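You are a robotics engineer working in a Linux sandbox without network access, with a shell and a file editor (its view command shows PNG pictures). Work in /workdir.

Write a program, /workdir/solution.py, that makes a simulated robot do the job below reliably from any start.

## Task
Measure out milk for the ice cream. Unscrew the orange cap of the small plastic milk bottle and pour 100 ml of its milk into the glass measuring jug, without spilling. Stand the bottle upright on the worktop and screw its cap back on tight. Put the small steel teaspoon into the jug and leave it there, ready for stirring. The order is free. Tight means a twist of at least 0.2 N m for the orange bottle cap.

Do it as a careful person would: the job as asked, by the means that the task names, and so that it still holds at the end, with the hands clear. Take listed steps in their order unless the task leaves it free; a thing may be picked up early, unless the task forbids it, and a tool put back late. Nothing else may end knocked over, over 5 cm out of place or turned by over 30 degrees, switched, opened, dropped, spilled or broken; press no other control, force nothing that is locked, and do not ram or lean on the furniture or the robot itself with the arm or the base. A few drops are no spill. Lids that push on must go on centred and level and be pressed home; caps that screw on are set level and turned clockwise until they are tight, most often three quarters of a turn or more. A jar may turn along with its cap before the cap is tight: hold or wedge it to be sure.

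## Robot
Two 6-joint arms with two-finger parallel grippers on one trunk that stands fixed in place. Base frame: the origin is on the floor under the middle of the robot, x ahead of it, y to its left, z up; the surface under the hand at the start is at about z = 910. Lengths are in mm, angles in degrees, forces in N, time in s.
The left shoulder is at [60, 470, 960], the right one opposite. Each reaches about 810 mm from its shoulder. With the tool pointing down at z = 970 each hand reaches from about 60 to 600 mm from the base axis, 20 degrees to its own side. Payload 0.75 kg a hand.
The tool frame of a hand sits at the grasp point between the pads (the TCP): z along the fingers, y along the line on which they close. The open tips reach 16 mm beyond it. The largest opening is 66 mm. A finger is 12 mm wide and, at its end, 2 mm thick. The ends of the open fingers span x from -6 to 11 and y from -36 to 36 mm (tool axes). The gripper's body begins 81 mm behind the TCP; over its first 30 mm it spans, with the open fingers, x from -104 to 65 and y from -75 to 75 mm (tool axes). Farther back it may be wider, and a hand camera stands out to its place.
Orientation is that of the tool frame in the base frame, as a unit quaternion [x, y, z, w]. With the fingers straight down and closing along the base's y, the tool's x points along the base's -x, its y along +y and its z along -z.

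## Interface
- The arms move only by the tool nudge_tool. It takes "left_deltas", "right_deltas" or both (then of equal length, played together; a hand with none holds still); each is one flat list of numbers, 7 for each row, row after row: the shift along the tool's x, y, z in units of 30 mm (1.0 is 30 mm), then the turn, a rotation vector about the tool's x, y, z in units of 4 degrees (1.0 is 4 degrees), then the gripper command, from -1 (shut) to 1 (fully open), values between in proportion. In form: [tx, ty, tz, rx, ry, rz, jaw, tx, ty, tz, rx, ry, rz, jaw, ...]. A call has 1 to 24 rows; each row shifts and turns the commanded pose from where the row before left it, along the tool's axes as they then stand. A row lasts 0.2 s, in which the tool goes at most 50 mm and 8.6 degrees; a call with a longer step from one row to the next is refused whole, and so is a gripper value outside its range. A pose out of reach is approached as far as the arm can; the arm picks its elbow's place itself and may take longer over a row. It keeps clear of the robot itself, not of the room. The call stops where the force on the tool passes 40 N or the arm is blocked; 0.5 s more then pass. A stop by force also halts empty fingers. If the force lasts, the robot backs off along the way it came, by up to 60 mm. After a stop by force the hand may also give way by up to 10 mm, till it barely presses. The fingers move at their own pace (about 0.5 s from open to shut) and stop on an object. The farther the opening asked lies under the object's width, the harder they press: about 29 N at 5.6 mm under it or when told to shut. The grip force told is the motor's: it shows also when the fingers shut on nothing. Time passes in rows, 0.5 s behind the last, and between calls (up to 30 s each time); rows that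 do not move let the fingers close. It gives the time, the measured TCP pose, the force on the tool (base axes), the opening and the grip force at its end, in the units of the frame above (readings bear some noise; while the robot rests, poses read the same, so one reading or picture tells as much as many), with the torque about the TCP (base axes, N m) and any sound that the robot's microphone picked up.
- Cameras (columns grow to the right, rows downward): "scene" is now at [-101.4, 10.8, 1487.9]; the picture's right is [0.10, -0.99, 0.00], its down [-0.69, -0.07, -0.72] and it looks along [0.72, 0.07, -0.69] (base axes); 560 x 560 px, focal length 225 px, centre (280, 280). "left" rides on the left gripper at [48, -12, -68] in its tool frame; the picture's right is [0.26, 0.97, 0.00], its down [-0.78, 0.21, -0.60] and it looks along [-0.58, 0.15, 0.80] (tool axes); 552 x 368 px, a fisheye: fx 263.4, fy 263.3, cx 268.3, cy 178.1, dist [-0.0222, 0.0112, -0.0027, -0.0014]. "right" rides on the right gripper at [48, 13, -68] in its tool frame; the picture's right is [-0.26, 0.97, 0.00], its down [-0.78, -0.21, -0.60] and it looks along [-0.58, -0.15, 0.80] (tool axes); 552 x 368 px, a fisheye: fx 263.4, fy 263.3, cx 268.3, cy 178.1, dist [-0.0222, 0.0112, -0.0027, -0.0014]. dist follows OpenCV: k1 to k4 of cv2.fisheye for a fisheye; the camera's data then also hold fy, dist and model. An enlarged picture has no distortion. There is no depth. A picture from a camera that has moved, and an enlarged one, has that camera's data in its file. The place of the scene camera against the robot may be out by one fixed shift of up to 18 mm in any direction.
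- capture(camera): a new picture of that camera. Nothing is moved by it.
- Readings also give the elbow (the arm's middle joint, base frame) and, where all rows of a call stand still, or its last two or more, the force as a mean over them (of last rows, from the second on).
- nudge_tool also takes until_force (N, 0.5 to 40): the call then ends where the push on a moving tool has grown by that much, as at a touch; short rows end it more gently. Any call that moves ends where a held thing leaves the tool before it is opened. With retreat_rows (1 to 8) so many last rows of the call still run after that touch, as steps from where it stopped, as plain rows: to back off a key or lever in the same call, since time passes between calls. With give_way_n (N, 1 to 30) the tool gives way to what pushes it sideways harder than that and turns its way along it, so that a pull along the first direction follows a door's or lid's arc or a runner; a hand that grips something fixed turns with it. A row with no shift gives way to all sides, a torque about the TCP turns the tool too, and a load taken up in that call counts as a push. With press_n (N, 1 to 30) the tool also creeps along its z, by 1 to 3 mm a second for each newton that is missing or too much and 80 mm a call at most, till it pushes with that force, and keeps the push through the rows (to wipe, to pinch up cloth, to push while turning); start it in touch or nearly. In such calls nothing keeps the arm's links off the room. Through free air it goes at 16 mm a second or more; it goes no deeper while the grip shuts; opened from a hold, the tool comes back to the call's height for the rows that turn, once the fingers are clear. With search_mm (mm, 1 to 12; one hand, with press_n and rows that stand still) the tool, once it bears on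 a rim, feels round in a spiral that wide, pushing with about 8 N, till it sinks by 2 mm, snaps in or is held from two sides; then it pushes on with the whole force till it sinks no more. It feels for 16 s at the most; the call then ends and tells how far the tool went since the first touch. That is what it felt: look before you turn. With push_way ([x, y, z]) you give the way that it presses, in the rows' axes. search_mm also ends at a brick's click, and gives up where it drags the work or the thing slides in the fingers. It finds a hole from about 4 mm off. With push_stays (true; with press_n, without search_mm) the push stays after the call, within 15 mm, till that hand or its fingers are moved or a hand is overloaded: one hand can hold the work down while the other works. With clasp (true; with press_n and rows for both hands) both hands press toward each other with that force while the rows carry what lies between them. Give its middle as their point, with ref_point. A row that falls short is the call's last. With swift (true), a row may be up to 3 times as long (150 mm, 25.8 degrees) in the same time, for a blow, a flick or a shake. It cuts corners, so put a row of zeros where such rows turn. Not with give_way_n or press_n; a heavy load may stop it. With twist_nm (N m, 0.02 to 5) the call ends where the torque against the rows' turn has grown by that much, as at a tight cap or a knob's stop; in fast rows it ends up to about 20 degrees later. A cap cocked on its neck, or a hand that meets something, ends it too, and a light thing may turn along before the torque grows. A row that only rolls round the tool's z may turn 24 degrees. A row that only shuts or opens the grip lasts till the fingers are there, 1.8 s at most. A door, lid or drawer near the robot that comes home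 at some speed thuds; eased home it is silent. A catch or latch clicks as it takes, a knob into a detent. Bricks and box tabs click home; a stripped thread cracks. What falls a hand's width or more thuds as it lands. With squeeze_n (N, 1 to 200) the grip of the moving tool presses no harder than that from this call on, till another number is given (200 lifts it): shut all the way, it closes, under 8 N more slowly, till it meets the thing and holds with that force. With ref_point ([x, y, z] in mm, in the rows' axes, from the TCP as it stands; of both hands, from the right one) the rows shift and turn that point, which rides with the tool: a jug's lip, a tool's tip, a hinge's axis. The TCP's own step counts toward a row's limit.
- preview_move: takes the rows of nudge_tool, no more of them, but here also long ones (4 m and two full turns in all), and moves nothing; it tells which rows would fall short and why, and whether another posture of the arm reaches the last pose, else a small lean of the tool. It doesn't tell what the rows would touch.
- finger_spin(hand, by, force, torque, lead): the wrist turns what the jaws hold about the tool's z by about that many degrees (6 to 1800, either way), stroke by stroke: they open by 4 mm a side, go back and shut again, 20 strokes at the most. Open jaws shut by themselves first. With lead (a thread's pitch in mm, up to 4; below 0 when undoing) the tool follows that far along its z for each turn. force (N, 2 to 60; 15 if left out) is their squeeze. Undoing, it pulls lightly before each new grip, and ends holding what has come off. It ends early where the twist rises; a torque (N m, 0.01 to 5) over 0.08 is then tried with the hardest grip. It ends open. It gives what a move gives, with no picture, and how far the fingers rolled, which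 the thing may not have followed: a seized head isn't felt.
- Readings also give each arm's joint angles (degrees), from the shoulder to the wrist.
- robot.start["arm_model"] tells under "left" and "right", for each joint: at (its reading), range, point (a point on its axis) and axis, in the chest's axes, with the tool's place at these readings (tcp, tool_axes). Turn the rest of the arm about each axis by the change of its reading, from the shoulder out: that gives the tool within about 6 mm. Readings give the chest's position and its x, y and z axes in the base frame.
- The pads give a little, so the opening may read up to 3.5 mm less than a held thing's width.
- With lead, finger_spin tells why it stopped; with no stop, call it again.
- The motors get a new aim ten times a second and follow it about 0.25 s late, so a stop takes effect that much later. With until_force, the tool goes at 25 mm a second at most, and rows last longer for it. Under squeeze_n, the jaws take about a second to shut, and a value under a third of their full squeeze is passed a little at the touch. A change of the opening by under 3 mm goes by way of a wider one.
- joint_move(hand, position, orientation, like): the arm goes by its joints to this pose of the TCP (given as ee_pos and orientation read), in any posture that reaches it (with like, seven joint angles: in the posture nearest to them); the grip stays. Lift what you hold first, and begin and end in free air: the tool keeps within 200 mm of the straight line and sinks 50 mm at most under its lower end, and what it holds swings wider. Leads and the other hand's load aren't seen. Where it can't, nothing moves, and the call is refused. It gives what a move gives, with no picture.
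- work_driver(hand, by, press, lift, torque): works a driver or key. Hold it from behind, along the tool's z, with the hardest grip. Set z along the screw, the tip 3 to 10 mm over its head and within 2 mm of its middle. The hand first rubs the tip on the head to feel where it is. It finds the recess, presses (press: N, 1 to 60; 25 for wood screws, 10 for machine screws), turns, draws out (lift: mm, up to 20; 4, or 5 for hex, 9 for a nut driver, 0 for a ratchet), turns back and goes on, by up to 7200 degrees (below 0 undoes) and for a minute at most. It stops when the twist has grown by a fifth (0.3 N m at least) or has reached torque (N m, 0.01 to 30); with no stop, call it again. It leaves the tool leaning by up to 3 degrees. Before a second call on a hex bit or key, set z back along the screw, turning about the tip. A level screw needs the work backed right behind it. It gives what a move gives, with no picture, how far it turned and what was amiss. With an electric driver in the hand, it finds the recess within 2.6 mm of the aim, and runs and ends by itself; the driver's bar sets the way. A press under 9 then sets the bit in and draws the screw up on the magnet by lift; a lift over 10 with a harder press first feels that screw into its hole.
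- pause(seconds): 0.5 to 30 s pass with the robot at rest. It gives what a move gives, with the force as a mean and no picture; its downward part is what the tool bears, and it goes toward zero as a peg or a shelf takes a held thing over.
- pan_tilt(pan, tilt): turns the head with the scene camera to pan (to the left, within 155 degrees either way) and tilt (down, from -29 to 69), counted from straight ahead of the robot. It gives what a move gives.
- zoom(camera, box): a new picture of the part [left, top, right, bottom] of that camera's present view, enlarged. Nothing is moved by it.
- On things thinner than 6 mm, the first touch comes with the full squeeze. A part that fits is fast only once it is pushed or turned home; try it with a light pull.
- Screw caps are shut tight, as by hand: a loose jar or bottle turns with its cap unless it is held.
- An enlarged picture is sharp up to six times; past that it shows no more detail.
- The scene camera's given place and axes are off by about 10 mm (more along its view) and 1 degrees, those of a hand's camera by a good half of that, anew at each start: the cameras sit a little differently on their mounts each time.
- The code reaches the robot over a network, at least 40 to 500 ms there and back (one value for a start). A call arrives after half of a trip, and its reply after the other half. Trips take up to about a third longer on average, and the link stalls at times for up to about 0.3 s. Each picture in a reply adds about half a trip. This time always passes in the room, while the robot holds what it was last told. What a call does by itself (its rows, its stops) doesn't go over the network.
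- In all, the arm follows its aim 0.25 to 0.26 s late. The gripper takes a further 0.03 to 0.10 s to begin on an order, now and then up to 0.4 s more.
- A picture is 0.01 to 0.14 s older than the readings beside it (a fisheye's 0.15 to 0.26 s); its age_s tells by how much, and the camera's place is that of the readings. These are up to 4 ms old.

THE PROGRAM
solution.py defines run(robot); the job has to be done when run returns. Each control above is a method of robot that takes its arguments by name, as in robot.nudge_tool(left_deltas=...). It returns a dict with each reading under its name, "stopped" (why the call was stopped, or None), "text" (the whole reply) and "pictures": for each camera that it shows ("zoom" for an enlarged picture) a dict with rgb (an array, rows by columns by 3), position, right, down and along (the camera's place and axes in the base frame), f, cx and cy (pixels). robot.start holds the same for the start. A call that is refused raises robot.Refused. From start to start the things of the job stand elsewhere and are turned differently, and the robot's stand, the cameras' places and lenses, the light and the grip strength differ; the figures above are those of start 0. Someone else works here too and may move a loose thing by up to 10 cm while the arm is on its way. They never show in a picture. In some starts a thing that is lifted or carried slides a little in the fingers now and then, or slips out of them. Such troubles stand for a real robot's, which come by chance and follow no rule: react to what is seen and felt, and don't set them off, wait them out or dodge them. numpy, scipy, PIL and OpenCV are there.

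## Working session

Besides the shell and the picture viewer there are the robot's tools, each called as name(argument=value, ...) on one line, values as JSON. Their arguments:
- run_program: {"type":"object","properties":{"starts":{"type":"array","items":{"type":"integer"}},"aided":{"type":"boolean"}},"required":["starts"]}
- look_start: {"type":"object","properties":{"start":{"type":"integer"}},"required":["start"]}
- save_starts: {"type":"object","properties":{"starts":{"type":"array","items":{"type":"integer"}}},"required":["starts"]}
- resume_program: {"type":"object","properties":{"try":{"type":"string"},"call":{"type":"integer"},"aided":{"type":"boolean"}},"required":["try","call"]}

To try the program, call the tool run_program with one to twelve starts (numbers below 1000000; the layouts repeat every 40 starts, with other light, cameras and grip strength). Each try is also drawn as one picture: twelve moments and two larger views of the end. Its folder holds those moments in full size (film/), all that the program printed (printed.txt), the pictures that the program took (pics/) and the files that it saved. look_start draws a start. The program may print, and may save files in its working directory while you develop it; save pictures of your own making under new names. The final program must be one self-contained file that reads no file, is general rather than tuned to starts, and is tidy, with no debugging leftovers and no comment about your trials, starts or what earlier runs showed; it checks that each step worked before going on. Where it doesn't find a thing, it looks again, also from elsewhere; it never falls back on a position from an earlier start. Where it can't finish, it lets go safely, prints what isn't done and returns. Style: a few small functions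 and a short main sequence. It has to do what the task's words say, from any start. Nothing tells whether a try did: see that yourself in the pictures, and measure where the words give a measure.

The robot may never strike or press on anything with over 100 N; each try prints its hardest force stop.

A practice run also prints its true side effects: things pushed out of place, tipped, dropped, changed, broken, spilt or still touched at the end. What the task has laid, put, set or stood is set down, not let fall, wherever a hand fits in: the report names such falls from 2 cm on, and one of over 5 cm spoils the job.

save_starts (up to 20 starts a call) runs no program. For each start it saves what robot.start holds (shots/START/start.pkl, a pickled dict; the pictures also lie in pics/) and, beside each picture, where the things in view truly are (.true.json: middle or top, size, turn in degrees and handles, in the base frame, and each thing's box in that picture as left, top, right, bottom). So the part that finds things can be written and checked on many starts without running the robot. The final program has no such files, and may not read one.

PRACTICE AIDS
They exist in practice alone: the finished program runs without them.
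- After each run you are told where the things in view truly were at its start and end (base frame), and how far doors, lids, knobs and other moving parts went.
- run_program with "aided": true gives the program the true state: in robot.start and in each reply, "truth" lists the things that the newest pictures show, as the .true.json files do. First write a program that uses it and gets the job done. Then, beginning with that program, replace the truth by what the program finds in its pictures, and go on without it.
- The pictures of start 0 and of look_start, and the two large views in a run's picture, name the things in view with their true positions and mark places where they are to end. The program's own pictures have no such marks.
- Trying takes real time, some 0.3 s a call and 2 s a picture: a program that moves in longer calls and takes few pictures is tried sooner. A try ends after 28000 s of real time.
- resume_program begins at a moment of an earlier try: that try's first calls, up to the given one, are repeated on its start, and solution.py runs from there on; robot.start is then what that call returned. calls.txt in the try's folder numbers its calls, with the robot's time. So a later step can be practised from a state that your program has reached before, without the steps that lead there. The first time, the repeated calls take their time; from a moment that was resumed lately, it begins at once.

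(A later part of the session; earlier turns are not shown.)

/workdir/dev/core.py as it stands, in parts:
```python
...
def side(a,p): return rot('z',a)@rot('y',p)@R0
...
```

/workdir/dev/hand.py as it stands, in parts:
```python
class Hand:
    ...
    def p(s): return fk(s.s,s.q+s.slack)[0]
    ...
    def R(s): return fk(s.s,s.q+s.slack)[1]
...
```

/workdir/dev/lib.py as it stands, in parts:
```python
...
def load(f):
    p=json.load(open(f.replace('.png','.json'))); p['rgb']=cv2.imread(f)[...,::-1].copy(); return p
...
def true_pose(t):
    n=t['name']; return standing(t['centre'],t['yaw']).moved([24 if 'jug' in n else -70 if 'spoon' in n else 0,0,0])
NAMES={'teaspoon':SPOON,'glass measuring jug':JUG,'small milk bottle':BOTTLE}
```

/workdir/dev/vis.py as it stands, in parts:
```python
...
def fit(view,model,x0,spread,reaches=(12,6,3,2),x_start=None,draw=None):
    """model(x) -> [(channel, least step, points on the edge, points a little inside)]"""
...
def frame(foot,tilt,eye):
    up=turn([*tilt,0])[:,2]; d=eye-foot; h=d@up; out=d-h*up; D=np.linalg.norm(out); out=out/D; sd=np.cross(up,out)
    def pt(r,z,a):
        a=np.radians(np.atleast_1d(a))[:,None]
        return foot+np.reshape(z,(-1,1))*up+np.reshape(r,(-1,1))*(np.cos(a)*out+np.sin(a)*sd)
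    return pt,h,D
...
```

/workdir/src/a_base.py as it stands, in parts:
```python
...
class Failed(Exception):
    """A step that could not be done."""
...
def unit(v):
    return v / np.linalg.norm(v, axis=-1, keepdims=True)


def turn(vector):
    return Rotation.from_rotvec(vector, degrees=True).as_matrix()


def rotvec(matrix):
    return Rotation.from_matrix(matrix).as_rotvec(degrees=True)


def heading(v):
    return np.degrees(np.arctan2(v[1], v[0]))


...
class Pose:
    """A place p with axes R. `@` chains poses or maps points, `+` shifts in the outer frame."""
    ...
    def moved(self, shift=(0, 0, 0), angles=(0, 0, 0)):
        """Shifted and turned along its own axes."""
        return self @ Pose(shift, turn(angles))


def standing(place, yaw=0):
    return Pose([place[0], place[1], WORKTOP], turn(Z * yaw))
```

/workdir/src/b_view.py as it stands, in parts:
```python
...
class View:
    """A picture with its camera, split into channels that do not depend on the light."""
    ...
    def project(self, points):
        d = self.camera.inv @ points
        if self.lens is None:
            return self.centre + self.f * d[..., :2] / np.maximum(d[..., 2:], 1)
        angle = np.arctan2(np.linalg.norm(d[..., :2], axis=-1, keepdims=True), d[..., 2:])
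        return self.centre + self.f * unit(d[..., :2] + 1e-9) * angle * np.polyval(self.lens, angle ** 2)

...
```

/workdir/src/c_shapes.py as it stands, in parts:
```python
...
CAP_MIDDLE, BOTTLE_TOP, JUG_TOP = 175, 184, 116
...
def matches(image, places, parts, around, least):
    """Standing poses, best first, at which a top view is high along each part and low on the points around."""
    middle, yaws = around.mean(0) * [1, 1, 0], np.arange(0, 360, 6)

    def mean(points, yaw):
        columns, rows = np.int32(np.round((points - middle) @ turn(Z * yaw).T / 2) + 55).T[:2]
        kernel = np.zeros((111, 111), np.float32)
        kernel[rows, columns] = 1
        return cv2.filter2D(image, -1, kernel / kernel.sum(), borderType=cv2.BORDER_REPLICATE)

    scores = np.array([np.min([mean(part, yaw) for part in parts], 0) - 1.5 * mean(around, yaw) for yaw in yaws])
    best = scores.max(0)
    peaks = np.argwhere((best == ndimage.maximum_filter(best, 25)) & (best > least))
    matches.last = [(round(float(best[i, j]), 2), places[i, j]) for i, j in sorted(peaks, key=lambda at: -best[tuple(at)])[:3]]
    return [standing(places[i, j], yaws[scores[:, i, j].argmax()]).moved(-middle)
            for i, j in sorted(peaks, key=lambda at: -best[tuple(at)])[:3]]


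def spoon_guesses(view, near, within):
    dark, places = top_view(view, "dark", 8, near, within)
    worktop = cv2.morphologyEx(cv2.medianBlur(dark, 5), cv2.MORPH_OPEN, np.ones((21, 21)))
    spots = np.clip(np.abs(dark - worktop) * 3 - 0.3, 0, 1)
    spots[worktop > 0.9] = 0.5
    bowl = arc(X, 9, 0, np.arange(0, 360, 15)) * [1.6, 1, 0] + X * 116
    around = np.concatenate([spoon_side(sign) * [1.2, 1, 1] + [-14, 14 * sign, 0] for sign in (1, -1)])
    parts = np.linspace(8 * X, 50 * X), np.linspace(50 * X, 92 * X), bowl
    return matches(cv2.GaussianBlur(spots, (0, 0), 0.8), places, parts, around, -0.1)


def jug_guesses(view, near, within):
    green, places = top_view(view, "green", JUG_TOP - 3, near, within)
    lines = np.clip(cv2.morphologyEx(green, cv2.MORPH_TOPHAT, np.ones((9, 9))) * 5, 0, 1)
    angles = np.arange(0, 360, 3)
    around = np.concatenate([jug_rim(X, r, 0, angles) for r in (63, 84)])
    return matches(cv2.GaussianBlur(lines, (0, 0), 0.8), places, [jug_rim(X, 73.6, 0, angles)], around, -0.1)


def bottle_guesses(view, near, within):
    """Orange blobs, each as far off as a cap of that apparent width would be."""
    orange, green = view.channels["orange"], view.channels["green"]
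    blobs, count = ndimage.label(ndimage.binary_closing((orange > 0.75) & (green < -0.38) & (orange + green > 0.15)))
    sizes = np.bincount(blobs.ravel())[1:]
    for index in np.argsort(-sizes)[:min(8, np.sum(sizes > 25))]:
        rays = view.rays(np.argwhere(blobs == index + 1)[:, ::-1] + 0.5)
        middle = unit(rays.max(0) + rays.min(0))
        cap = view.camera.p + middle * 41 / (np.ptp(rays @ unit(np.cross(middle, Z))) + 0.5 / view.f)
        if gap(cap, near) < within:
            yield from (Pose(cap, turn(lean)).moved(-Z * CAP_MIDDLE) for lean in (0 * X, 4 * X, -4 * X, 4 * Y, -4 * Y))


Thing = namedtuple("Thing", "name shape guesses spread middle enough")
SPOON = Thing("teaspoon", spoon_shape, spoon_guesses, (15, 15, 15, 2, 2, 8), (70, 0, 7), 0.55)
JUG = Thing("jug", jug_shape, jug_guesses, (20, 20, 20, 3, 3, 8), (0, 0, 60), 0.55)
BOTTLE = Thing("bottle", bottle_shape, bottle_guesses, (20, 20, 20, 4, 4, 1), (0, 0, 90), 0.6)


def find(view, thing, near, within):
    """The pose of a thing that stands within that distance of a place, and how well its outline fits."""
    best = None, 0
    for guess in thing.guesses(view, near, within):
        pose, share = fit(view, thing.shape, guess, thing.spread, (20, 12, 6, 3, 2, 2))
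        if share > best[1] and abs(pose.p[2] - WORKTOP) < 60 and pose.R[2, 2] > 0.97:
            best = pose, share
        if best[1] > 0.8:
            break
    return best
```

```bash
cd /workdir; python3 - <<'E'
s=open('src/c_shapes.py').read()
a=s.index("    matches.last"); b=s.index("def spoon_guesses")
s=s[:a]+'''    return [(best[i, j], standing(places[i, j], yaws[scores[:, i, j].argmax()]).moved(-middle))
            for i, j in sorted(peaks, key=lambda at: -best[tuple(at)])[:3]]


'''+s[b:]
s=s.replace("places, parts, around, -0.1)","places, parts, around, 0.4)").replace("angles)], around, -0.1)","angles)], around, 0.2)")
s=s.replace('''"""Standing poses, best first, at which''','''"""Scores and standing poses, best first, at which''')
s=s.replace('''            yield from (Pose(cap, turn(lean)).moved(-Z * CAP_MIDDLE) for lean in (0 * X, 4 * X, -4 * X, 4 * Y, -4 * Y))''','''            for lean in (0 * X, 4 * X, -4 * X, 4 * Y, -4 * Y):
                yield 0.7, Pose(cap, turn(lean)).moved(-Z * CAP_MIDDLE)''')
a=s.index("Thing = namedtuple")
s=s[:a]+'''Thing = namedtuple("Thing", "name shape guesses spread middle enough")
SPOON = Thing("teaspoon", spoon_shape, spoon_guesses, (15, 15, 15, 0.3, 0.3, 8), (70, 0, 7), 0.55)
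JUG = Thing("jug", jug_shape, jug_guesses, (20, 20, 20, 3, 3, 8), (0, 0, 60), 0.42)
BOTTLE = Thing("bottle", bottle_shape, bottle_guesses, (20, 20, 20, 4, 4, 1), (0, 0, 90), 0.6)


def find(view, thing, near, within):
    """How well a thing shows within that distance of a place (0 to 1), and its pose."""
    best = 0, None
    for score, guess in thing.guesses(view, near, within):
        pose, share = fit(view, thing.shape, guess, thing.spread, (20, 12, 6, 3, 2, 2))
        if (score + share) / 2 > best[0] and abs(pose.p[2] - WORKTOP) < 60 and pose.R[2, 2] > 0.97:
            best = (score + share) / 2, pose
        if best[0] > 0.75:
            break
    return best


class Head:
    """The scene camera."""

    def __init__(self, robot):
        self.robot = robot
        robot.pan_tilt(pan=0, tilt=42)
        self.wide = View(robot.capture(camera="scene")["pictures"]["scene"])

    def zoom(self, place, half=47):
        """An enlarged picture round a place, `half` pixels to each side."""
        middle = np.clip(self.wide.project(place), half, np.array(self.wide.rgb.shape[1::-1]) - half)
        box = [int(middle[0]) - half, int(middle[1]) - half, int(middle[0]) + half, int(middle[1]) + half]
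        return View(self.robot.zoom(camera="scene", box=box)["pictures"]["zoom"])

    def search(self, thing, near=None):
        """Where a thing stands, or None. It is looked for at `near` first, then all over the worktop."""
        quality, pose = (0, None) if near is None else self.inspect(thing, near)
        if quality < thing.enough:
            guesses = [guess for tile in ([500, 210, 950], [500, -210, 950])
                       for guess in thing.guesses(self.zoom(tile, int(self.wide.f * 0.45)), np.array(tile), 290)]
            tried = []
            for _, guess in sorted(guesses, key=lambda g: -g[0]):
                if quality < 0.7 and len(tried) < 4 and all(gap(guess.p, p) > 30 for p in tried):
                    tried.append(guess.p)
                    quality, pose = max((quality, pose), self.inspect(thing, guess), key=lambda found: found[0])
        if quality < thing.enough:
            return None
        ray = pose.p - self.wide.camera.p
        return standing(pose.p + ray * (WORKTOP - pose.p[2]) / ray[2], heading(pose.R[:, 0]))

    def inspect(self, thing, near):
        return find(self.zoom(near @ thing.middle), thing, near @ thing.middle, 120)


'''
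open('src/c_shapes.py','w').write(s)
E
cat > src/d_hand.py <<'E'
# ---------------------------------------------------------------- arms

UPPER_ARM, FOREARM, WRIST, BEND = 305.9, 300, 200, 11.31
LOWEST, HIGHEST = np.array([-170, -95, 26, -170, 12, -173]), np.array([170, 66, 170, 170, 124, 173])
FORWARD = turn(Y * 90)
HAND_BALLS = np.array([[0, 50, -25, 18], [0, -50, -25, 18], [0, 55, -95, 26], [0, -55, -95, 26], [0, 0, -105, 35],
                       [-82, 0, -100, 28], [-45, 0, -115, 22], [48, 0, -85, 25], [0, 0, -160, 35]])


def pointing(azimuth, pitch):
    """Tool axes that point that way and dip by `pitch`, with the hand's camera below."""
    return turn(Z * azimuth) @ turn(Y * pitch) @ FORWARD


class Arm:
    """The kinematics of one arm. Side is 1 for the right one and -1 for the left."""

    def __init__(self, side):
        self.side, self.shoulder = side, np.array([60, -470 * side, 960])

    def elbow(self, q):
        return self.shoulder + turn(Z * self.side * q[0]) @ turn(Y * (q[1] + BEND)) @ Z * UPPER_ARM

    def tool(self, q):
        forearm = turn(Z * self.side * q[0]) @ turn(Y * (q[1] + q[2] - 90))
        axes = forearm @ turn(X * self.side * q[3]) @ turn(Y * q[4]) @ turn(X * self.side * q[5]) @ FORWARD
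        return Pose(self.elbow(q) + forearm[:, 0] * FOREARM + axes[:, 2] * WRIST, axes)

    def joints(self, pose):
        wrist = pose @ (-Z * WRIST) - self.shoulder
        reach = np.linalg.norm(wrist)
        upper, lower = (np.degrees(np.arccos(np.clip((a * a + reach ** 2 - b * b) / (2 * a * reach), -1, 1)))
                        for a, b in ((UPPER_ARM, FOREARM), (FOREARM, UPPER_ARM)))
        rise = np.degrees(np.arcsin(wrist[2] / reach))
        lean, dip = 90 - rise - upper - BEND, lower - rise
        m = (turn(Z * heading(wrist)) @ turn(Y * dip)).T @ pose.R @ FORWARD.T
        roll, bend, spin = np.degrees([np.arctan2(m[1, 0], -m[2, 0]), np.arccos(np.clip(m[0, 0], -1, 1)),
                                       np.arctan2(m[0, 1], m[0, 2])])
        return np.array([self.side * heading(wrist), lean, dip + 90 - lean, self.side * roll, bend, self.side * spin])

    def room(self, pose, posts=()):
        """The least margin of a pose: in mm to upright posts (x, y, radius, height), and 2 for a degree of a joint."""
        q = self.joints(pose)
        balls = np.r_[pose @ HAND_BALLS[:, :3], np.linspace(pose @ (-Z * WRIST), self.elbow(q), 7)]
        radii = np.r_[HAND_BALLS[:, 3], [40] * 7]
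        margins = [2 * (q - LOWEST), 2 * (HIGHEST - q), balls[:, 2] - radii - WORKTOP]
        for x, y, radius, height in posts:
            outside = np.maximum([gap(balls, [x, y, 0]) - radius, balls[:, 2] - WORKTOP - height], 0)
            margins.append(np.hypot(*outside) - radii)
        return min(margin.min() for margin in margins)


class Hand(Arm):
    """An arm with its gripper and camera. It learns two errors of its soft joints as it goes:

    `lag`, by how much each joint stays behind its command (a bias, and a part that depends on the way it turns),
    and `slack`, by how much each joint truly differs from its reading.
    """

    def __init__(self, robot, name):
        super().__init__(1 if name == "right" else -1)
        self.robot, self.name, self.jaw = robot, name, 1
        self.lag = np.array([[0.05, 0.15], [-0.9, 1.1], [-0.1, 0.45], [0, 0.25], [0, 0.25], [0.05, 0.2]])
        self.lag_doubt = np.array([np.diag(sigma) ** 2 for sigma in [(0.1, 0.05), (0.4, 0.4)] + [(0.2, 0.07)] * 4])
        self.slack, self.landmark = np.zeros(6), np.zeros(2)
        self.slack_doubt = np.diag([1.5, 1.5, 1.5, 2.5, 2.5, 2.5, 500, 500]) ** 2
        self.read(robot.start)
        self.settle()
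        self.last_look = self.q
        self.mount = self.find_mount(robot.start["pictures"][name])

    def find_mount(self, picture):
        """The camera's pose in the tool frame, corrected by the look of the open fingers."""
        given = self.pose.inv @ View(picture).camera
        fingers, share = fit(View(picture, given), finger_shape, Pose(), [5] * 3 + [0.4] * 3, (40, 20, 10, 5, 3))
        return fingers.inv @ given if share > 0.5 else given

    @property
    def pose(self):
        return self.tool(self.q + self.slack)

    @property
    def goal(self):
        return self.tool(self.aim + self.slack)

    def read(self, reply):
        axes = Rotation.from_quat(reply[self.name + "_orientation"]).as_matrix()
        self.q = self.joints(Pose(reply[self.name + "_ee_pos"], axes))
        self.width, self.moment = reply[self.name + "_width"], np.array(reply[self.name + "_moment"])

    def settle(self):
        """Take the present readings as what was commanded, as they are after a stop."""
        self.aim, self.command, self.lead = self.q, self.tool(self.q), np.zeros(6)

    def load_changed(self):
        self.lag_doubt[:, 0, 0] += np.array([0.2, 1, 0.5, 0.5, 0.7, 0.3]) ** 2

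    def send(self, poses, **options):
        """Command these poses, one after the other. Gives the reason if the robot stopped on the way."""
        rows = []
        for pose in poses:
            step = self.command.inv @ pose
            count = int(max(np.linalg.norm(step.p) / 45, np.linalg.norm(rotvec(step.R)) / 8)) + 1
            angles = rotvec(step.R) / count
            rows += [[*(step.p @ turn(angles * k) / count / 30), *(angles / 4), self.jaw] for k in range(count)]
            self.command = pose
        for first in range(0, len(rows), 24):
            deltas = np.ravel(rows[first:first + 24]).astype(float).tolist()
            reply = self.robot.nudge_tool(**{self.name + "_deltas": deltas}, **options)
            self.read(reply)
            if reply["stopped"]:
                self.settle()
                self.load_changed()
                return reply["stopped"]
        return None

    def follow(self, path, free=True, **options):
        """Go through joint angles, leading each joint by its lag. In free air, learn from what is left over."""
        if min(q[2] for q in path) < LOWEST[2] - 6:
            raise Failed(f"a pose is out of reach of the {self.name} hand")
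        start, last, way, poses = self.q, self.q, np.zeros(6), []
        for q in path:
            turning = np.abs(q - last) > 0.12
            way, last = np.where(turning, np.sign(q - last), way), np.where(turning, q, last)
            self.lead = np.where(turning, self.lag[:, 0] + way * self.lag[:, 1], self.lead)
            poses.append(self.tool(q + self.lead))
        stopped = self.send(poses, **options)
        if stopped:
            return stopped
        self.aim, far = path[-1], np.linalg.norm(self.q - start) / 60
        for j in np.flatnonzero(way * free):
            doubt = self.lag_doubt[j] + np.diag([0.04 + 0.3 * far, 0.02 + (0.2 if j == 1 else 0.04) * far]) ** 2
            h = np.array([1, way[j]])
            gain = doubt @ h / (h @ doubt @ h + (0.15 if j < 3 else 0.3) ** 2)
            self.lag[j] += gain * np.clip(self.aim[j] - self.q[j], -2, 2)
            self.lag_doubt[j] = doubt - np.outer(gain, h @ doubt)
        return None

    def move(self, pose, step=22, angle=5, tries=1, **options):
        """Go in a straight line, by so many mm and degrees a row. Further tries take out what is left."""
        start = self.goal
        shift, angles = pose.p - start.p, rotvec(start.R.T @ pose.R)
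        count = int(max(np.linalg.norm(shift) / step, np.linalg.norm(angles) / angle)) + 1
        path = [self.joints(Pose(start.p + shift * t, start.R @ turn(angles * t))) - self.slack
                for t in np.arange(1, count + 1) / count]
        stopped = self.follow(path, **options)
        for _ in range(tries - 1):
            if not stopped and np.linalg.norm(self.pose.p - pose.p) > 0.8:
                stopped = self.follow([self.aim], **options)
        return stopped

    def travel(self, pose, height=WORKTOP + 240):
        """Rise to that height, go over to a pose by the joints, and come down on it."""
        if self.goal.p[2] < height - 20:
            self.move(self.raised(self.goal, height))
        start, end = self.aim, self.joints(self.raised(pose, height)) - self.slack
        path = [start]
        for q in np.linspace(start, end, 150):
            step = self.tool(path[-1]).inv @ self.tool(q)
            if np.linalg.norm(step.p) > 22 or np.linalg.norm(rotvec(step.R)) > 5:
                path.append(q)
        if self.follow(path[1:] + [end]) or self.move(pose):
            raise Failed(f"the {self.name} hand was stopped on its way")

    def raised(self, pose, height):
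        """The pose at that height or above, drawn in towards the shoulder as far as the arm needs."""
        pose = pose + Z * max(height - pose.p[2], 0)
        while self.joints(pose)[2] < LOWEST[2] + 4:
            pose = pose + 10 * unit((self.shoulder - pose @ (-Z * WRIST)) * [1, 1, 0.2])
        return pose

    def touch_down(self, pose, above, below):
        """Sink past a pose until something bears the hand, and stay there, barely pressing. Tells if it touched."""
        self.move(pose + Z * above, step=8, tries=2)
        for height in np.arange(above - 5, -below - 7, -5):
            stopped = self.move(pose + Z * height, free=False)
            if stopped or self.pose.p[2] - self.goal.p[2] > 6:
                self.aim = self.q
                self.load_changed()
                return True
        return False

    def grip(self, jaw):
        self.jaw = jaw
        self.send([self.command] * 3)
        return self.width

    def look(self):
        """A picture from the hand, taken after the camera's delay has passed."""
        time.sleep(0.3)
        reply = self.robot.capture(camera=self.name)
        self.read(reply)
        return View(reply["pictures"][self.name], self.pose @ self.mount)

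    def locate(self, thing, near, fresh=False):
        """Where a standing thing is, as this hand sees it, or None. `fresh` if it last looked at another."""
        view = self.look()
        quality, pose = find(view, thing, near @ thing.middle, 170)
        if quality < thing.enough:
            return None
        if thing is SPOON:
            return pose
        seen = self.pose.inv @ pose
        self.learn(seen, view.camera.inv @ pose, fresh)
        pose = self.pose @ seen
        return standing(pose @ thing.middle, heading(pose.R[:, 0]))

    def learn(self, seen, from_camera, fresh):
        """Kalman update of the slack from a thing, seen in the tool frame, that stands upright on the worktop."""
        def error(state):
            thing = self.tool(self.q + state[:6]) @ seen
            return np.r_[thing @ (Z * 120) - [*state[6:], WORKTOP + 120], np.degrees(across @ thing.R[:, 2])]

        place = (self.pose @ seen).p
        along = unit((place - (self.pose @ self.mount).p) * [1, 1, 0])
        across = np.array([along, np.cross(Z, along)])
        doubt = self.slack_doubt
        doubt[:6, :6] += np.eye(6) * (0.02 + (np.linalg.norm(self.q - self.last_look) / 150) ** 2)
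        if fresh or np.linalg.norm(place[:2] - self.landmark) > 25:
            doubt[6:], doubt[:, 6:], self.landmark = 0, 0, place[:2]
            doubt[6:, 6:] = np.eye(2) * 500 ** 2
        state = np.r_[self.slack, self.landmark]
        slope = np.array([error(state + d) - error(state) for d in np.eye(8) / 100]).T * 100
        gain = doubt @ slope.T @ np.linalg.inv(slope @ doubt @ slope.T + np.diag([2, 2, 2, 2, 0.4]) ** 2)
        state -= gain @ error(state)
        self.slack, self.landmark, self.last_look = state[:6], state[6:], self.q
        self.slack_doubt = doubt - gain @ slope @ doubt

    def park(self):
        self.travel(Pose([300, -470 * self.side, 1158], pointing(0, 90)))


E
cat > src/e_spoon.py <<'E'
# ---------------------------------------------------------------- the teaspoon

SPOON_HOLD, TIPS = 32, 16


def jug_posts(jug):
    """The jug's cone, spout and handle as upright posts."""
    parts = [(0, 76, 116), (72, 16, 116), (-95, 12, 106), (-114, 12, 106)]
    return [(*(jug @ (X * x))[:2], radius, height) for x, radius, height in parts]


def bottle_posts(bottle):
    return [(*bottle.p[:2], 32, BOTTLE_TOP)]


def spoon_grasp(hand, spoon, posts):
    """The merit and the tool's pose, in the spoon's frame, of the most upright grasp that has room."""
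    options = []
    for pitch, roll, yaw in product(range(-24, 25, 8), range(-24, 25, 8), (0, 7, -7)):
        grasp = Pose(X * (SPOON_HOLD + abs(roll) / 2), turn(Z * yaw) @ turn(X * roll) @ turn(Y * (180 + pitch)))
        grasp = grasp.moved(-Z * TIPS)
        room = min(hand.room(spoon @ grasp + Z * height, posts) for height in (0, 50))
        options.append((min(room, 14) - abs(pitch) / 8 - abs(roll) / 3 - abs(yaw) / 4, grasp))
    return max(options, key=lambda option: option[0])


def spoon_drop(hand, grasp, jug, posts):
    """The merit and the tool's pose at which the held spoon stands, bowl down, on the jug's bottom."""
    bowl = grasp.inv @ [138, 0, 8]
    lean = np.degrees(np.arctan2(bowl[2] - TIPS, -bowl[0]))
    options = []
    for swing, slope, roll, offset in product(range(-70, 71, 10), (55, 65, 75), (-12, 0, 12), (-20, -35)):
        azimuth = heading(jug.p - hand.shoulder) + swing
        axes = pointing(azimuth, 90 - slope - lean) @ turn(Z * (180 + roll))
        pose = Pose(jug.p + turn(Z * azimuth) @ [offset, 0, 8] - axes @ bowl, axes)
        room = min(hand.room(pose + Z * height, posts) for height in (-5, 135))
        options.append((min(room, 14) - slope / 10 - abs(roll) / 12 - abs(swing) / 40 + 6, pose))
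    return max(options, key=lambda option: option[0])


E
cat > /tmp/p1.py <<'E'
exec(open('dev/lib.py').read()); exec(open('src/d_hand.py').read()); exec(open('src/e_spoon.py').read())
for s in range(40):
    T={t['name']:t for t in json.load(open(f'shots/{s}/pics/000_scene.true.json'))['things']}
    sp,jug,bo=[true_pose(T[n]) for n in NAMES]; posts=jug_posts(jug)+bottle_posts(bo); o=[]
    for a in (Arm(-1),Arm(1)):
        m,g=spoon_grasp(a,sp,posts); m2,d=spoon_drop(a,g,jug,posts)
        o.append(f"{m:5.0f} {m2:5.0f} lean{np.degrees(np.arcsin(g.R[:2,2])).round().astype(int)} q{a.joints(d).round().astype(int)}".ljust(62))
    print(f'{s:2d}',*o)
E
time python3 /tmp/p1.py
```

```text
 0    14   -18 lean[0 0] q[33 31 79 91 11 73]                       -29   -29 lean[0 0] q[  44   65   11    0   53 -180]        
 1    13   -29 lean[-8  0] q[  45   65   11    0   61 -180]          -9   -18 lean[  0 -24] q[ 39  37  60  -3  32 171]          
 2    14   -18 lean[0 0] q[24 31 78 90 11 74]                       -29   -29 lean[0 0] q[ 46  66  11   0  52 180]              
 3    14   -17 lean[0 0] q[  34   24   90 -153    6  -38]            13   -29 lean[8 0] q[  52   65   11  -27   51 -149]        
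 4    13   -18 lean[-8  0] q[  27   23   85    0   19 -180]         -29   -29 lean[0 0] q[ 52  66  11   0  52 180]              
 5    11   -18 lean[0 8] q[ 29  34  65   0  30 180]                 -29   -29 lean[0 0] q[ 49  65  11   0  53 180]              
 6    14   -18 lean[0 0] q[37 34 73 78 11 86]                       -29   -29 lean[0 0] q[ 39  64  11  21  58 153]              
 7    14   -18 lean[0 0] q[ 40  30  80 -91  16 -95]                 -29   -29 lean[0 0] q[ 46  65  11   0  53 180]              
 8    14   -17 lean[0 0] q[  25   24   91 -154    6  -37]           -29   -29 lean[0 0] q[ 49  67  11   0  51 180]              
 9    14   -17 lean[0 0] q[  31   20   97 -160    8  -30]            13   -29 lean[8 0] q[  50   65   11    0   45 -180]        
10    14   -17 lean[0 0] q[  40   16  104 -163   11  -27]             2     6 lean[23 10] q[  57   35   80 -137   24  -50]      
11    14   -17 lean[0 0] q[ 26  17 103 163  10  28]                 -29   -29 lean[0 0] q[ 51  65  11   0  53 180]              
12    14   -18 lean[0 0] q[26 31 79 90 16 96]                       -29   -29 lean[0 0] q[  47   65   11  -11   55 -166]        
13     8   -29 lean[-15 -10] q[  40   65   11   -1   68 -179]        13   -12 lean[8 0] q[  49   42   62 -101   16  -88]        
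14    14   -17 lean[0 0] q[ 27  20  97 160   8  31]                  12   -11 lean[16  0] q[  51   51   53 -168   10  -24]      
15    12   -29 lean[-16   0] q[  49   67   11    0   67 -180]         6   -34 lean[-24  -7] q[ 31  44  53   0  37 180]          
16    14   -17 lean[0 0] q[ 29  26  87 147   5  44]                   1   -29 lean[ -8 -16] q[ 47  66  11   0  60 180]          
17    14   -17 lean[0 0] q[  37   25   89 -151    5  -40]           -23   -34 lean[-24  22] q[  47   68   11    0   74 -180]    
18    14   -17 lean[0 0] q[  33   25   89 -150    5  -41]           -29   -29 lean[0 0] q[ 47  65  11   0  53 180]              
19    14   -17 lean[0 0] q[ 24  15 105 164  11  27]                 -10   -29 lean[ 26 -12] q[ 47  69  11  33  28 146]          
20    14   -18 lean[0 0] q[ 37  33  76  84  16 102]                 -29   -18 lean[0 0] q[ 45  30  81 -96  11 -68]              
21    14   -18 lean[0 0] q[ 36  31  79 -89  16 -98]                 -29   -29 lean[0 0] q[ 46  66  11   0  52 180]              
22    13   -11 lean[8 0] q[ 22  10 110 125  14  38]                 -29   -29 lean[0 0] q[ 53  66  11   0  52 180]              
23    11   -33 lean[-24   0] q[  45   67   11    0   55 -180]        14   -18 lean[0 0] q[ 43  30  80 -91  16 -95]              
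24    14   -17 lean[0 0] q[  42   11  111 -166   13  -25]           -29   -17 lean[0 0] q[ 51  42  60  16   8 176]              
25    13   -29 lean[-8  0] q[ 37  64  11   0  62 180]                13   -12 lean[8 0] q[  48   46   55  -89   16 -100]        
26    14   -29 lean[0 0] q[ 44  64  11   0  54 180]                 -29   -18 lean[0 0] q[ 27  36  71  79  29 103]              
27   -29   -29 lean[0 0] q[  42   64   11    0   54 -180]            14   -18 lean[0 0] q[ 37  37  69 -68  12 -96]              
28   -15     0 lean[ 24 -22] q[  47   32   80 -112   16  -63]        14   -18 lean[0 0] q[  46   38   66  -70   16 -118]        
29    14   -17 lean[0 0] q[ 25  16 103 163  10  27]                 -29   -29 lean[0 0] q[ 51  65  11   0  53 180]              
30    14   -29 lean[0 0] q[  42   64   11    0   54 -180]           -15   -34 lean[-24  22] q[  38   67   11    0   76 -180]    
31    14   -17 lean[0 0] q[ 37  24  91 153   6  38]                 -29   -17 lean[0 0] q[ 44  38  67  26   5 165]              
32   -29   -18 lean[0 0] q[ 32  35  72  79  16 108]                  14   -29 lean[0 0] q[ 43  64  11   0  54 180]              
33    14   -18 lean[0 0] q[ 31  33  74  82  16 104]                  11   -29 lean[-8 -1] q[ 43  65  11   1  61 179]            
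34    14   -18 lean[0 0] q[43 33 76 85 11 79]                       -29   -18 lean[0 0] q[41 29 82 97 11 67]                    
35    13   -12 lean[8 0] q[ 40  37  72 163   8  29]                   6   -34 lean[-24   7] q[  39   66   11    0   56 -180]    
36    14   -18 lean[0 0] q[ 45  30  80 -91  16 -95]                  11   -33 lean[-24   0] q[ 45  67  11   0  55 180]          
37     8   -29 lean[-15  10] q[ 33  65  11   1  69 179]              13   -29 lean[-8  0] q[  44   65   11    0   61 -180]      
38    14   -17 lean[0 0] q[ 38  26  87 146   5  45]                 -29   -18 lean[0 0] q[  52   38   66  -70   16 -117]        
39     2   -18 lean[  0 -16] q[  35   30   73    0   27 -179]       -15     0 lean[ 24 -22] q[ 54  42  62 -83  14 -94]          
real	0m44.303s
user	0m43.409s
sys	0m0.273s
```

```bash
cd /workdir; python3 - <<'E'
s=open('src/d_hand.py').read()
s=s.replace("[[0, 50, -25, 18], [0, -50, -25, 18],","[[0, 35, -30, 18], [0, -35, -30, 18],")
s=s.replace('''    def room(self, pose, posts=()):
        """The least margin of a pose: in mm to upright posts (x, y, radius, height), and 2 for a degree of a joint."""''','''    def room(self, pose, tubes=()):
        """The least margin of a pose: in mm to the worktop and to upright tubes, and 2 for each degree of a joint."""''')
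s=s.replace('''        for x, y, radius, height in posts:
            outside = np.maximum([gap(balls, [x, y, 0]) - radius, balls[:, 2] - WORKTOP - height], 0)''','''        for foot, radius, wall, height in tubes:
            outside = np.maximum([np.abs(gap(balls, foot) - radius) - wall, balls[:, 2] - WORKTOP - height], 0)''')
open('src/d_hand.py','w').write(s)
s=open('src/e_spoon.py').read()
a=s.index('def jug_posts'); b=s.index('def spoon_grasp')
s=s[:a]+'''def jug_tubes(jug):
    """The jug's wall, spout and handle, each as (foot, radius, half the wall's thickness, height)."""
    parts = (0, 72, 4, JUG_TOP), (76, 0, 12, JUG_TOP), (-95, 0, 12, 106), (-114, 0, 12, 106)
    return [(jug @ (X * x), *size) for x, *size in parts]


def bottle_tubes(bottle):
    return [(bottle.p, 0, 32, BOTTLE_TOP)]


'''+s[b:]
open('src/e_spoon.py','w').write(s.replace('posts','tubes'))
E
sed -i 's/_posts/_tubes/g' /tmp/p1.py; python3 /tmp/p1.py
```

```text
 0    14    -1 lean[0 0] q[ 31  37  63  30  23 145]                 -29   -29 lean[0 0] q[  44   65   11    0   53 -180]        
 1    13   -29 lean[-8  0] q[  45   65   11    0   61 -180]           2    -7 lean[  0 -24] q[  41   28   86 -106   14  -69]    
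 2    14    -1 lean[0 0] q[ 22  37  62  30  23 146]                 -29   -29 lean[0 0] q[ 46  66  11   0  52 180]              
 3    14    -1 lean[0 0] q[  35   29   77  -40   18 -135]            13   -29 lean[8 0] q[  52   65   11  -27   51 -149]        
 4    13   -12 lean[-8  0] q[ 23  19  95  74  13 100]               -29   -29 lean[0 0] q[ 52  66  11   0  52 180]              
 5    11    -2 lean[0 8] q[ 27  31  70  20  31 155]                 -29   -29 lean[0 0] q[ 49  65  11   0  53 180]              
 6    14    -2 lean[0 0] q[ 34  35  71  75  14 101]                 -29   -29 lean[0 0] q[ 39  64  11  21  58 153]              
 7    14    -1 lean[0 0] q[  36   34   69  -34   21 -141]           -29   -29 lean[0 0] q[ 46  65  11   0  53 180]              
 8    14    -1 lean[0 0] q[ 19  28  78  41  18 134]                 -29   -29 lean[0 0] q[ 49  67  11   0  51 180]              
 9    14    -1 lean[0 0] q[ 24  24  85  48  16 127]                  13   -29 lean[8 0] q[  50   65   11    0   45 -180]        
10    14    -1 lean[0 0] q[ 33  20  92  55  15 119]                   9   -29 lean[ 0 16] q[  51   64   11    0   54 -180]      
11    14    -1 lean[0 0] q[  33   20   91  -54   15 -120]           -29   -29 lean[0 0] q[ 51  65  11   0  53 180]              
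12    14    -1 lean[0 0] q[ 29  34  68  33  21 142]                 -29   -29 lean[0 0] q[  47   65   11  -11   55 -166]        
13     9    -5 lean[  0 -16] q[ 43  35  73 -81  13 -94]              13   -14 lean[8 0] q[ 51  44  59 -90  27 -84]              
14    14    -1 lean[0 0] q[ 27  24  84  47  16 128]                  12     0 lean[16  0] q[  52   51   53 -128   16  -38]      
15    12   -29 lean[-16   0] q[  49   67   11    0   67 -180]         8   -27 lean[-24  -7] q[ 31  40  60   0  33 180]          
16    14    -1 lean[0 0] q[ 28  31  73  37  19 138]                   8   -29 lean[ -8 -16] q[ 47  66  11   0  60 180]          
17    14    -1 lean[0 0] q[ 31  30  76  39  19 136]                 -23   -29 lean[-24  22] q[  47   68   11    0   74 -180]    
18    14    -1 lean[0 0] q[  34   30   75  -38   19 -137]           -29   -29 lean[0 0] q[ 47  65  11   0  53 180]              
19    14    -1 lean[0 0] q[  31   19   93  -57   14 -117]            -7   -29 lean[ 27 -19] q[ 47  70  11  35  26 144]          
20    14    -1 lean[0 0] q[ 41  37  63  31  23 145]                 -29    -1 lean[0 0] q[  47   35   66  -32   22 -143]        
21    14    -1 lean[0 0] q[ 26  35  67  33  22 143]                 -29   -29 lean[0 0] q[ 46  66  11   0  52 180]              
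22    13     8 lean[8 0] q[ 17  19  91  59  27 109]                 -29   -29 lean[0 0] q[ 53  66  11   0  52 180]              
23    11   -29 lean[-24   0] q[  45   68   11    0   74 -180]        14    -1 lean[0 0] q[  40   34   69  -34   21 -141]        
24    14    -1 lean[0 0] q[  43   14  100  -65   13 -108]           -29    -8 lean[0 0] q[  57   43   57  -53   16 -123]        
25    13   -29 lean[-8  0] q[ 37  64  11   0  62 180]                13   -13 lean[8 0] q[ 46  45  57 -93  14 -84]              
26    14   -29 lean[0 0] q[ 44  64  11   0  54 180]                 -29    -2 lean[0 0] q[26 37 67 77 39 91]                    
27   -29   -29 lean[0 0] q[  42   64   11    0   54 -180]            14    -2 lean[0 0] q[  39   38   66  -66   14 -110]        
28    -5    -2 lean[ 24 -22] q[ 37  32  81 114  16  61]              14    -2 lean[0 0] q[  47   40   63  -72   27 -100]        
29    14    -1 lean[0 0] q[  32   20   92  -55   15 -119]           -29   -29 lean[0 0] q[ 51  65  11   0  53 180]              
30    14   -29 lean[0 0] q[  42   64   11    0   54 -180]            -7   -29 lean[-27  19] q[ 37  67  11   0  78 179]          
31    14    -1 lean[0 0] q[ 37  29  77  40  18 135]                 -29    -2 lean[0 0] q[  54   41   60  -69   27 -103]        
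32   -29    -2 lean[0 0] q[ 45  36  69 -78  26 -94]                  14   -29 lean[0 0] q[ 43  64  11   0  54 180]              
33    14    -1 lean[0 0] q[ 34  38  62  30  23 146]                  11   -29 lean[-8 -1] q[ 43  65  11   1  61 179]            
34    14    -2 lean[0 0] q[40 33 74 80 13 96]                       -29    -1 lean[0 0] q[  46   35   66  -32   22 -143]        
35    13   -13 lean[8 0] q[  46   42   64 -104   14  -72]             8   -29 lean[-24   7] q[  39   67   11    0   76 -180]    
36    14    -1 lean[0 0] q[  41   34   68  -34   21 -142]            11   -29 lean[-24   0] q[ 45  67  11   0  75 180]          
37     9    -5 lean[ 0 16] q[ 38  34  75 -84  13 -91]                13   -29 lean[-8  0] q[  44   65   11    0   61 -180]      
38    14    -1 lean[0 0] q[ 38  31  73  37  19 138]                 -29    -2 lean[0 0] q[ 42  37  68  69  14 106]              
39     9    -0 lean[  0 -16] q[ 32  27  77  21  28 153]              -5    -2 lean[ 24 -22] q[ 54  42  62 -83  14 -94]          
```

```bash
cd /workdir; cat > src/e_spoon.py <<'E'
# ---------------------------------------------------------------- the teaspoon

SPOON_HOLD, TIPS, BOWL_TIP = 32, 16, np.array([138, 0, 8])


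def tubes_of(jug, bottle=None):
    """What the arms keep clear of, each as (foot, radius, half the wall's thickness, height)."""
    parts = (0, 72, 4, JUG_TOP), (76, 0, 12, JUG_TOP), (-95, 0, 12, 106), (-114, 0, 12, 106)
    return [(jug @ (X * x), *size) for x, *size in parts] + ([(bottle.p, 0, 32, BOTTLE_TOP)] if bottle else [])


def best_of(options, rooms, wanted=10):
    """Of (cost, option) pairs the cheapest with the wanted room, else the one with most: its room and itself."""
    best = -np.inf, None
    for _, option in sorted(options, key=lambda pair: pair[0]):
        room = min(rooms(option))
        if room > best[0] + 1:
            best = room, option
        if room >= wanted:
            break
    return best


def spoon_grasp(hand, spoon, tubes):
    """The most upright grasp of the handle, as the tool's pose in the spoon's frame."""
    options = [(abs(pitch + 3) + 3 * abs(roll) + 2 * abs(yaw),
                Pose(X * (SPOON_HOLD + abs(roll) / 2), turn(Z * yaw) @ turn(X * roll) @ turn(Y * (180 + pitch))))
               for pitch, roll, yaw in product(range(-24, 25, 8), range(-24, 25, 8), (0, 7, -7))]
    return best_of([(cost, tips.moved(-Z * TIPS)) for cost, tips in options],
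                   lambda grasp: (hand.room(spoon @ grasp + Z * height, tubes) for height in (0, 45)))


def spoon_drop(hand, grasp, jug, tubes):
    """The tool's pose at which the held spoon stands on the jug's bottom, leaning as far as there is room."""
    bowl = grasp.inv @ BOWL_TIP
    lean = np.degrees(np.arctan2(bowl[2] - TIPS, -bowl[0]))
    options = []
    for swing, slope, offset in product(range(-70, 71, 10), (54, 60, 66, 72), (-42, -30)):
        azimuth = heading(jug.p - hand.shoulder) + swing
        axes = pointing(azimuth, 90 - slope + lean) @ turn(Z * 180)
        options.append((slope + abs(swing) / 10, Pose(jug.p + turn(Z * azimuth) @ [offset, 0, 8] - axes @ bowl, axes)))
    return best_of(options, lambda pose: (hand.room(pose + Z * height, tubes) for height in (0, 135)), 8)


def spoon_plan(hands, spoon, jug, tubes):
    """The hand to take the spoon, and where it has to lay it for the other one if it cannot reach the jug."""
    grasps = {hand: spoon_grasp(hand, spoon, tubes) for hand in hands}
    rooms = {hand: min(room, spoon_drop(hand, grasp, jug, tubes)[0]) for hand, (room, grasp) in grasps.items()}
    cost = {hand: -min(rooms[hand], 8) - 30 * abs(grasps[hand][1].R[2, 2]) for hand in hands}
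    able = [hand for hand in hands if rooms[hand] > 3]
    if able:
        return min(able, key=cost.get), None
    giver, taker = max(hands, key=lambda hand: grasps[hand][0]), min(hands, key=lambda hand: gap(hand.shoulder, jug.p))
    options = [(abs(x - 380) + abs(y) / 2 + abs(yaw - 20) / 3, standing([x, y], yaw).moved(-X * SPOON_HOLD))
               for x, y, yaw in product((380, 420), (0, 60, -60), range(-100, 101, 20))]
    upright = Pose([SPOON_HOLD, 0, TIPS], turn(Y * 180))
    return giver, best_of(options, lambda place: (giver.room(place @ grasps[giver][1], tubes),
                                                  taker.room(place @ upright + Z * 45, tubes),
                                                  taker.room(place @ upright, tubes)))[1]


def pick_spoon(hand, spoon, tubes):
    """Grip the handle with the fingertips and lift it. Gives the grasp, or None."""
    hand.jaw = 1
    for height in (110, 60, 45, 45, 45):
        room, grasp = spoon_grasp(hand, spoon, tubes)
        if room < -5:
            return None
        over = hand.raised(spoon @ grasp, WORKTOP + TIPS + height)
        (hand.travel if height > 100 or gap(over.p, hand.goal.p) > 80 else hand.move)(over)
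        spoon, before = hand.locate(SPOON, spoon), spoon
        if spoon is None:
            return None
        if height == 45 and gap(spoon @ SPOON.middle, before @ SPOON.middle) < 15:
            break
    hand.jaw = 0.3
    hand.touch_down(spoon @ grasp, 22, 25)
    hand.grip(-1)
    hand.move(hand.pose + Z * 45, step=10)
    return grasp if 1.5 < hand.width < 14 else None


def drop_spoon(hand, grasp, jug, bottle):
    """Stand the held spoon in the jug and let it lean there. Gives the jug as this hand saw it, or None."""
    for look in range(4):
        room, pose = spoon_drop(hand, grasp, jug, tubes_of(jug, bottle))
        hand.travel(pose + Z * 140)
        jug, before = hand.locate(JUG, jug, fresh=look == 0) or jug, jug
        if look and gap(jug.p, before.p) < 12:
            break
    pose = pose + (jug.p - before.p)
    hand.move(pose + Z * 140)
    hand.move(pose + Z * 20, step=14)
    hand.touch_down(pose, 10, 8)
    hand.grip(0)
    hand.move(pose.moved(-Z * 25) + Z * 20, step=8)
    hand.move(pose.moved(-Z * 25) + Z * 120)


E
cat > /tmp/p1.py <<'E'
exec(open('dev/lib.py').read()); exec(open('src/d_hand.py').read()); exec(open('src/e_spoon.py').read())
H=[Arm(-1),Arm(1)]
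for s in range(40):
    T={t['name']:t for t in json.load(open(f'shots/{s}/pics/000_scene.true.json'))['things']}
    sp,jug,bo=[true_pose(T[n]) for n in NAMES]; tb=tubes_of(jug,bo); o=[]
    for k in range(2):
        a,pl=spoon_plan(H,sp,jug,tb); m,g=spoon_grasp(a,sp,tb)
        if pl is None:
            m2,d=spoon_drop(a,g,jug,tb); sl=np.degrees(np.arcsin(-(d@g.inv).R[2,0]))
            o.append(f"{a.side:2d} {m:3.0f} {m2:3.0f} lean{np.degrees(np.arcsin(g.R[:2,2])).round().astype(int)} slope{sl:.0f} q{a.joints(d).round().astype(int)}"); break
        o.append(f'{a.side} relay {m:.0f} {a.room(pl@g,tb):.0f} {pl.p[:2]}'); sp=pl
    print(f'{s:2d}',*o)
E
time python3 /tmp/p1.py
```

```text
 0 -1  28   4 lean[0 0] slope64 q[ 31  33  71  46  17 129]
 1 -1 relay 28 4 [349.93 -10.94]  1  28  10 lean[8 0] slope64 q[  40   33   66  -24   27 -151]
 2 -1  28   4 lean[0 0] slope64 q[ 22  34  70  45  17 130]
 3 -1  28   7 lean[0 0] slope58 q[ 28  29  76  34  21 141]
 4 -1 relay 18 28 [349.93  49.06] -1  28   7 lean[0 0] slope58 q[ 23  17  95  49  16 125]
 5 -1 relay 12 28 [349.93  49.06] -1  28   7 lean[0 0] slope58 q[ 26  25  82  38  19 137]
 6 -1  28   4 lean[0 0] slope64 q[ 34  37  65  40  19 136]
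 7 -1  28   7 lean[0 0] slope58 q[ 30  34  68  29  24 146]
 8 -1  22   7 lean[0 0] slope58 q[ 19  28  77  34  21 141]
 9 -1  28   7 lean[0 0] slope58 q[ 24  24  84  39  18 135]
10 -1  28   7 lean[0 0] slope58 q[ 33  20  91  45  17 129]
11 -1  28   7 lean[0 0] slope58 q[ 26  20  90  44  17 130]
12 -1  28   7 lean[0 0] slope58 q[ 29  34  67  28  24 147]
13 -1 relay 17 17 [349.93  49.06] -1  28   4 lean[0 0] slope64 q[ 35  36  66  41  19 134]
14 -1  28   7 lean[0 0] slope58 q[ 27  24  83  39  19 136]
15 1 relay 19 11 [355.49 -39.43]  1  28   7 lean[0 0] slope58 q[  35   25   82  -37   19 -137]
16 -1  28   7 lean[0 0] slope58 q[ 28  31  72  31  22 144]
17 -1  28   7 lean[0 0] slope58 q[ 31  29  75  33  21 142]
18 -1  28   7 lean[0 0] slope58 q[ 27  30  74  32  21 142]
19 -1  28   7 lean[0 0] slope58 q[ 23  19  92  46  16 128]
20 -1  28   4 lean[0 0] slope64 q[  48   33   71  -47   17 -129]
21 -1  28   7 lean[0 0] slope58 q[ 26  35  66  28  24 147]
22 -1  28  13 lean[8 0] slope58 q[ 20  18  89  24  26 149]
23  1  28   7 lean[0 0] slope58 q[  40   34   68  -29   24 -146]
24 -1  20   7 lean[0 0] slope58 q[ 31  16  97  64  26 104]
25 -1  11   4 lean[0 0] slope64 q[ 34  39  62  38  20 138]
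26 -1 relay 28 19 [349.93 -10.94]  1  28   3 lean[8 0] slope64 q[ 34  34  64  24  28 151]
27  1  28   4 lean[0 0] slope70 q[  39   39   64  -60   15 -116]
28  1  28   4 lean[0 0] slope70 q[  47   41   61  -69   27 -104]
29 -1  28   7 lean[0 0] slope58 q[  32   20   91  -45   17 -129]
30 -1 relay 28 19 [349.93 -10.94] 1 relay 28 28 [349.93 -70.94]
31 -1  28   7 lean[0 0] slope58 q[ 37  29  76  34  21 141]
32 1 relay 28 19 [349.93 -10.94] -1  19   5 lean[16  0] slope76 q[  42   34   66  -30   24 -145]
33 -1  28   4 lean[0 0] slope64 q[ 34  34  70  45  17 130]
34 -1  28   4 lean[0 0] slope64 q[ 40  35  68  43  18 132]
35 -1 relay 28 28 [349.93 -10.94] 1 relay 28 28 [349.93 -70.94]
36 -1  28   7 lean[0 0] slope58 q[ 35  34  67  29  24 146]
37 1 relay 28 -29 [349.93 -10.94] -1  19   5 lean[16  0] slope76 q[ 31  34  65  30  24 145]
38 -1  28   7 lean[0 0] slope58 q[ 38  31  72  31  22 144]
39 -1  11   5 lean[ 15 -10] slope58 q[ 31  30  67  14  42 159]
real	0m33.154s
user	0m31.397s
sys	0m0.143s
```

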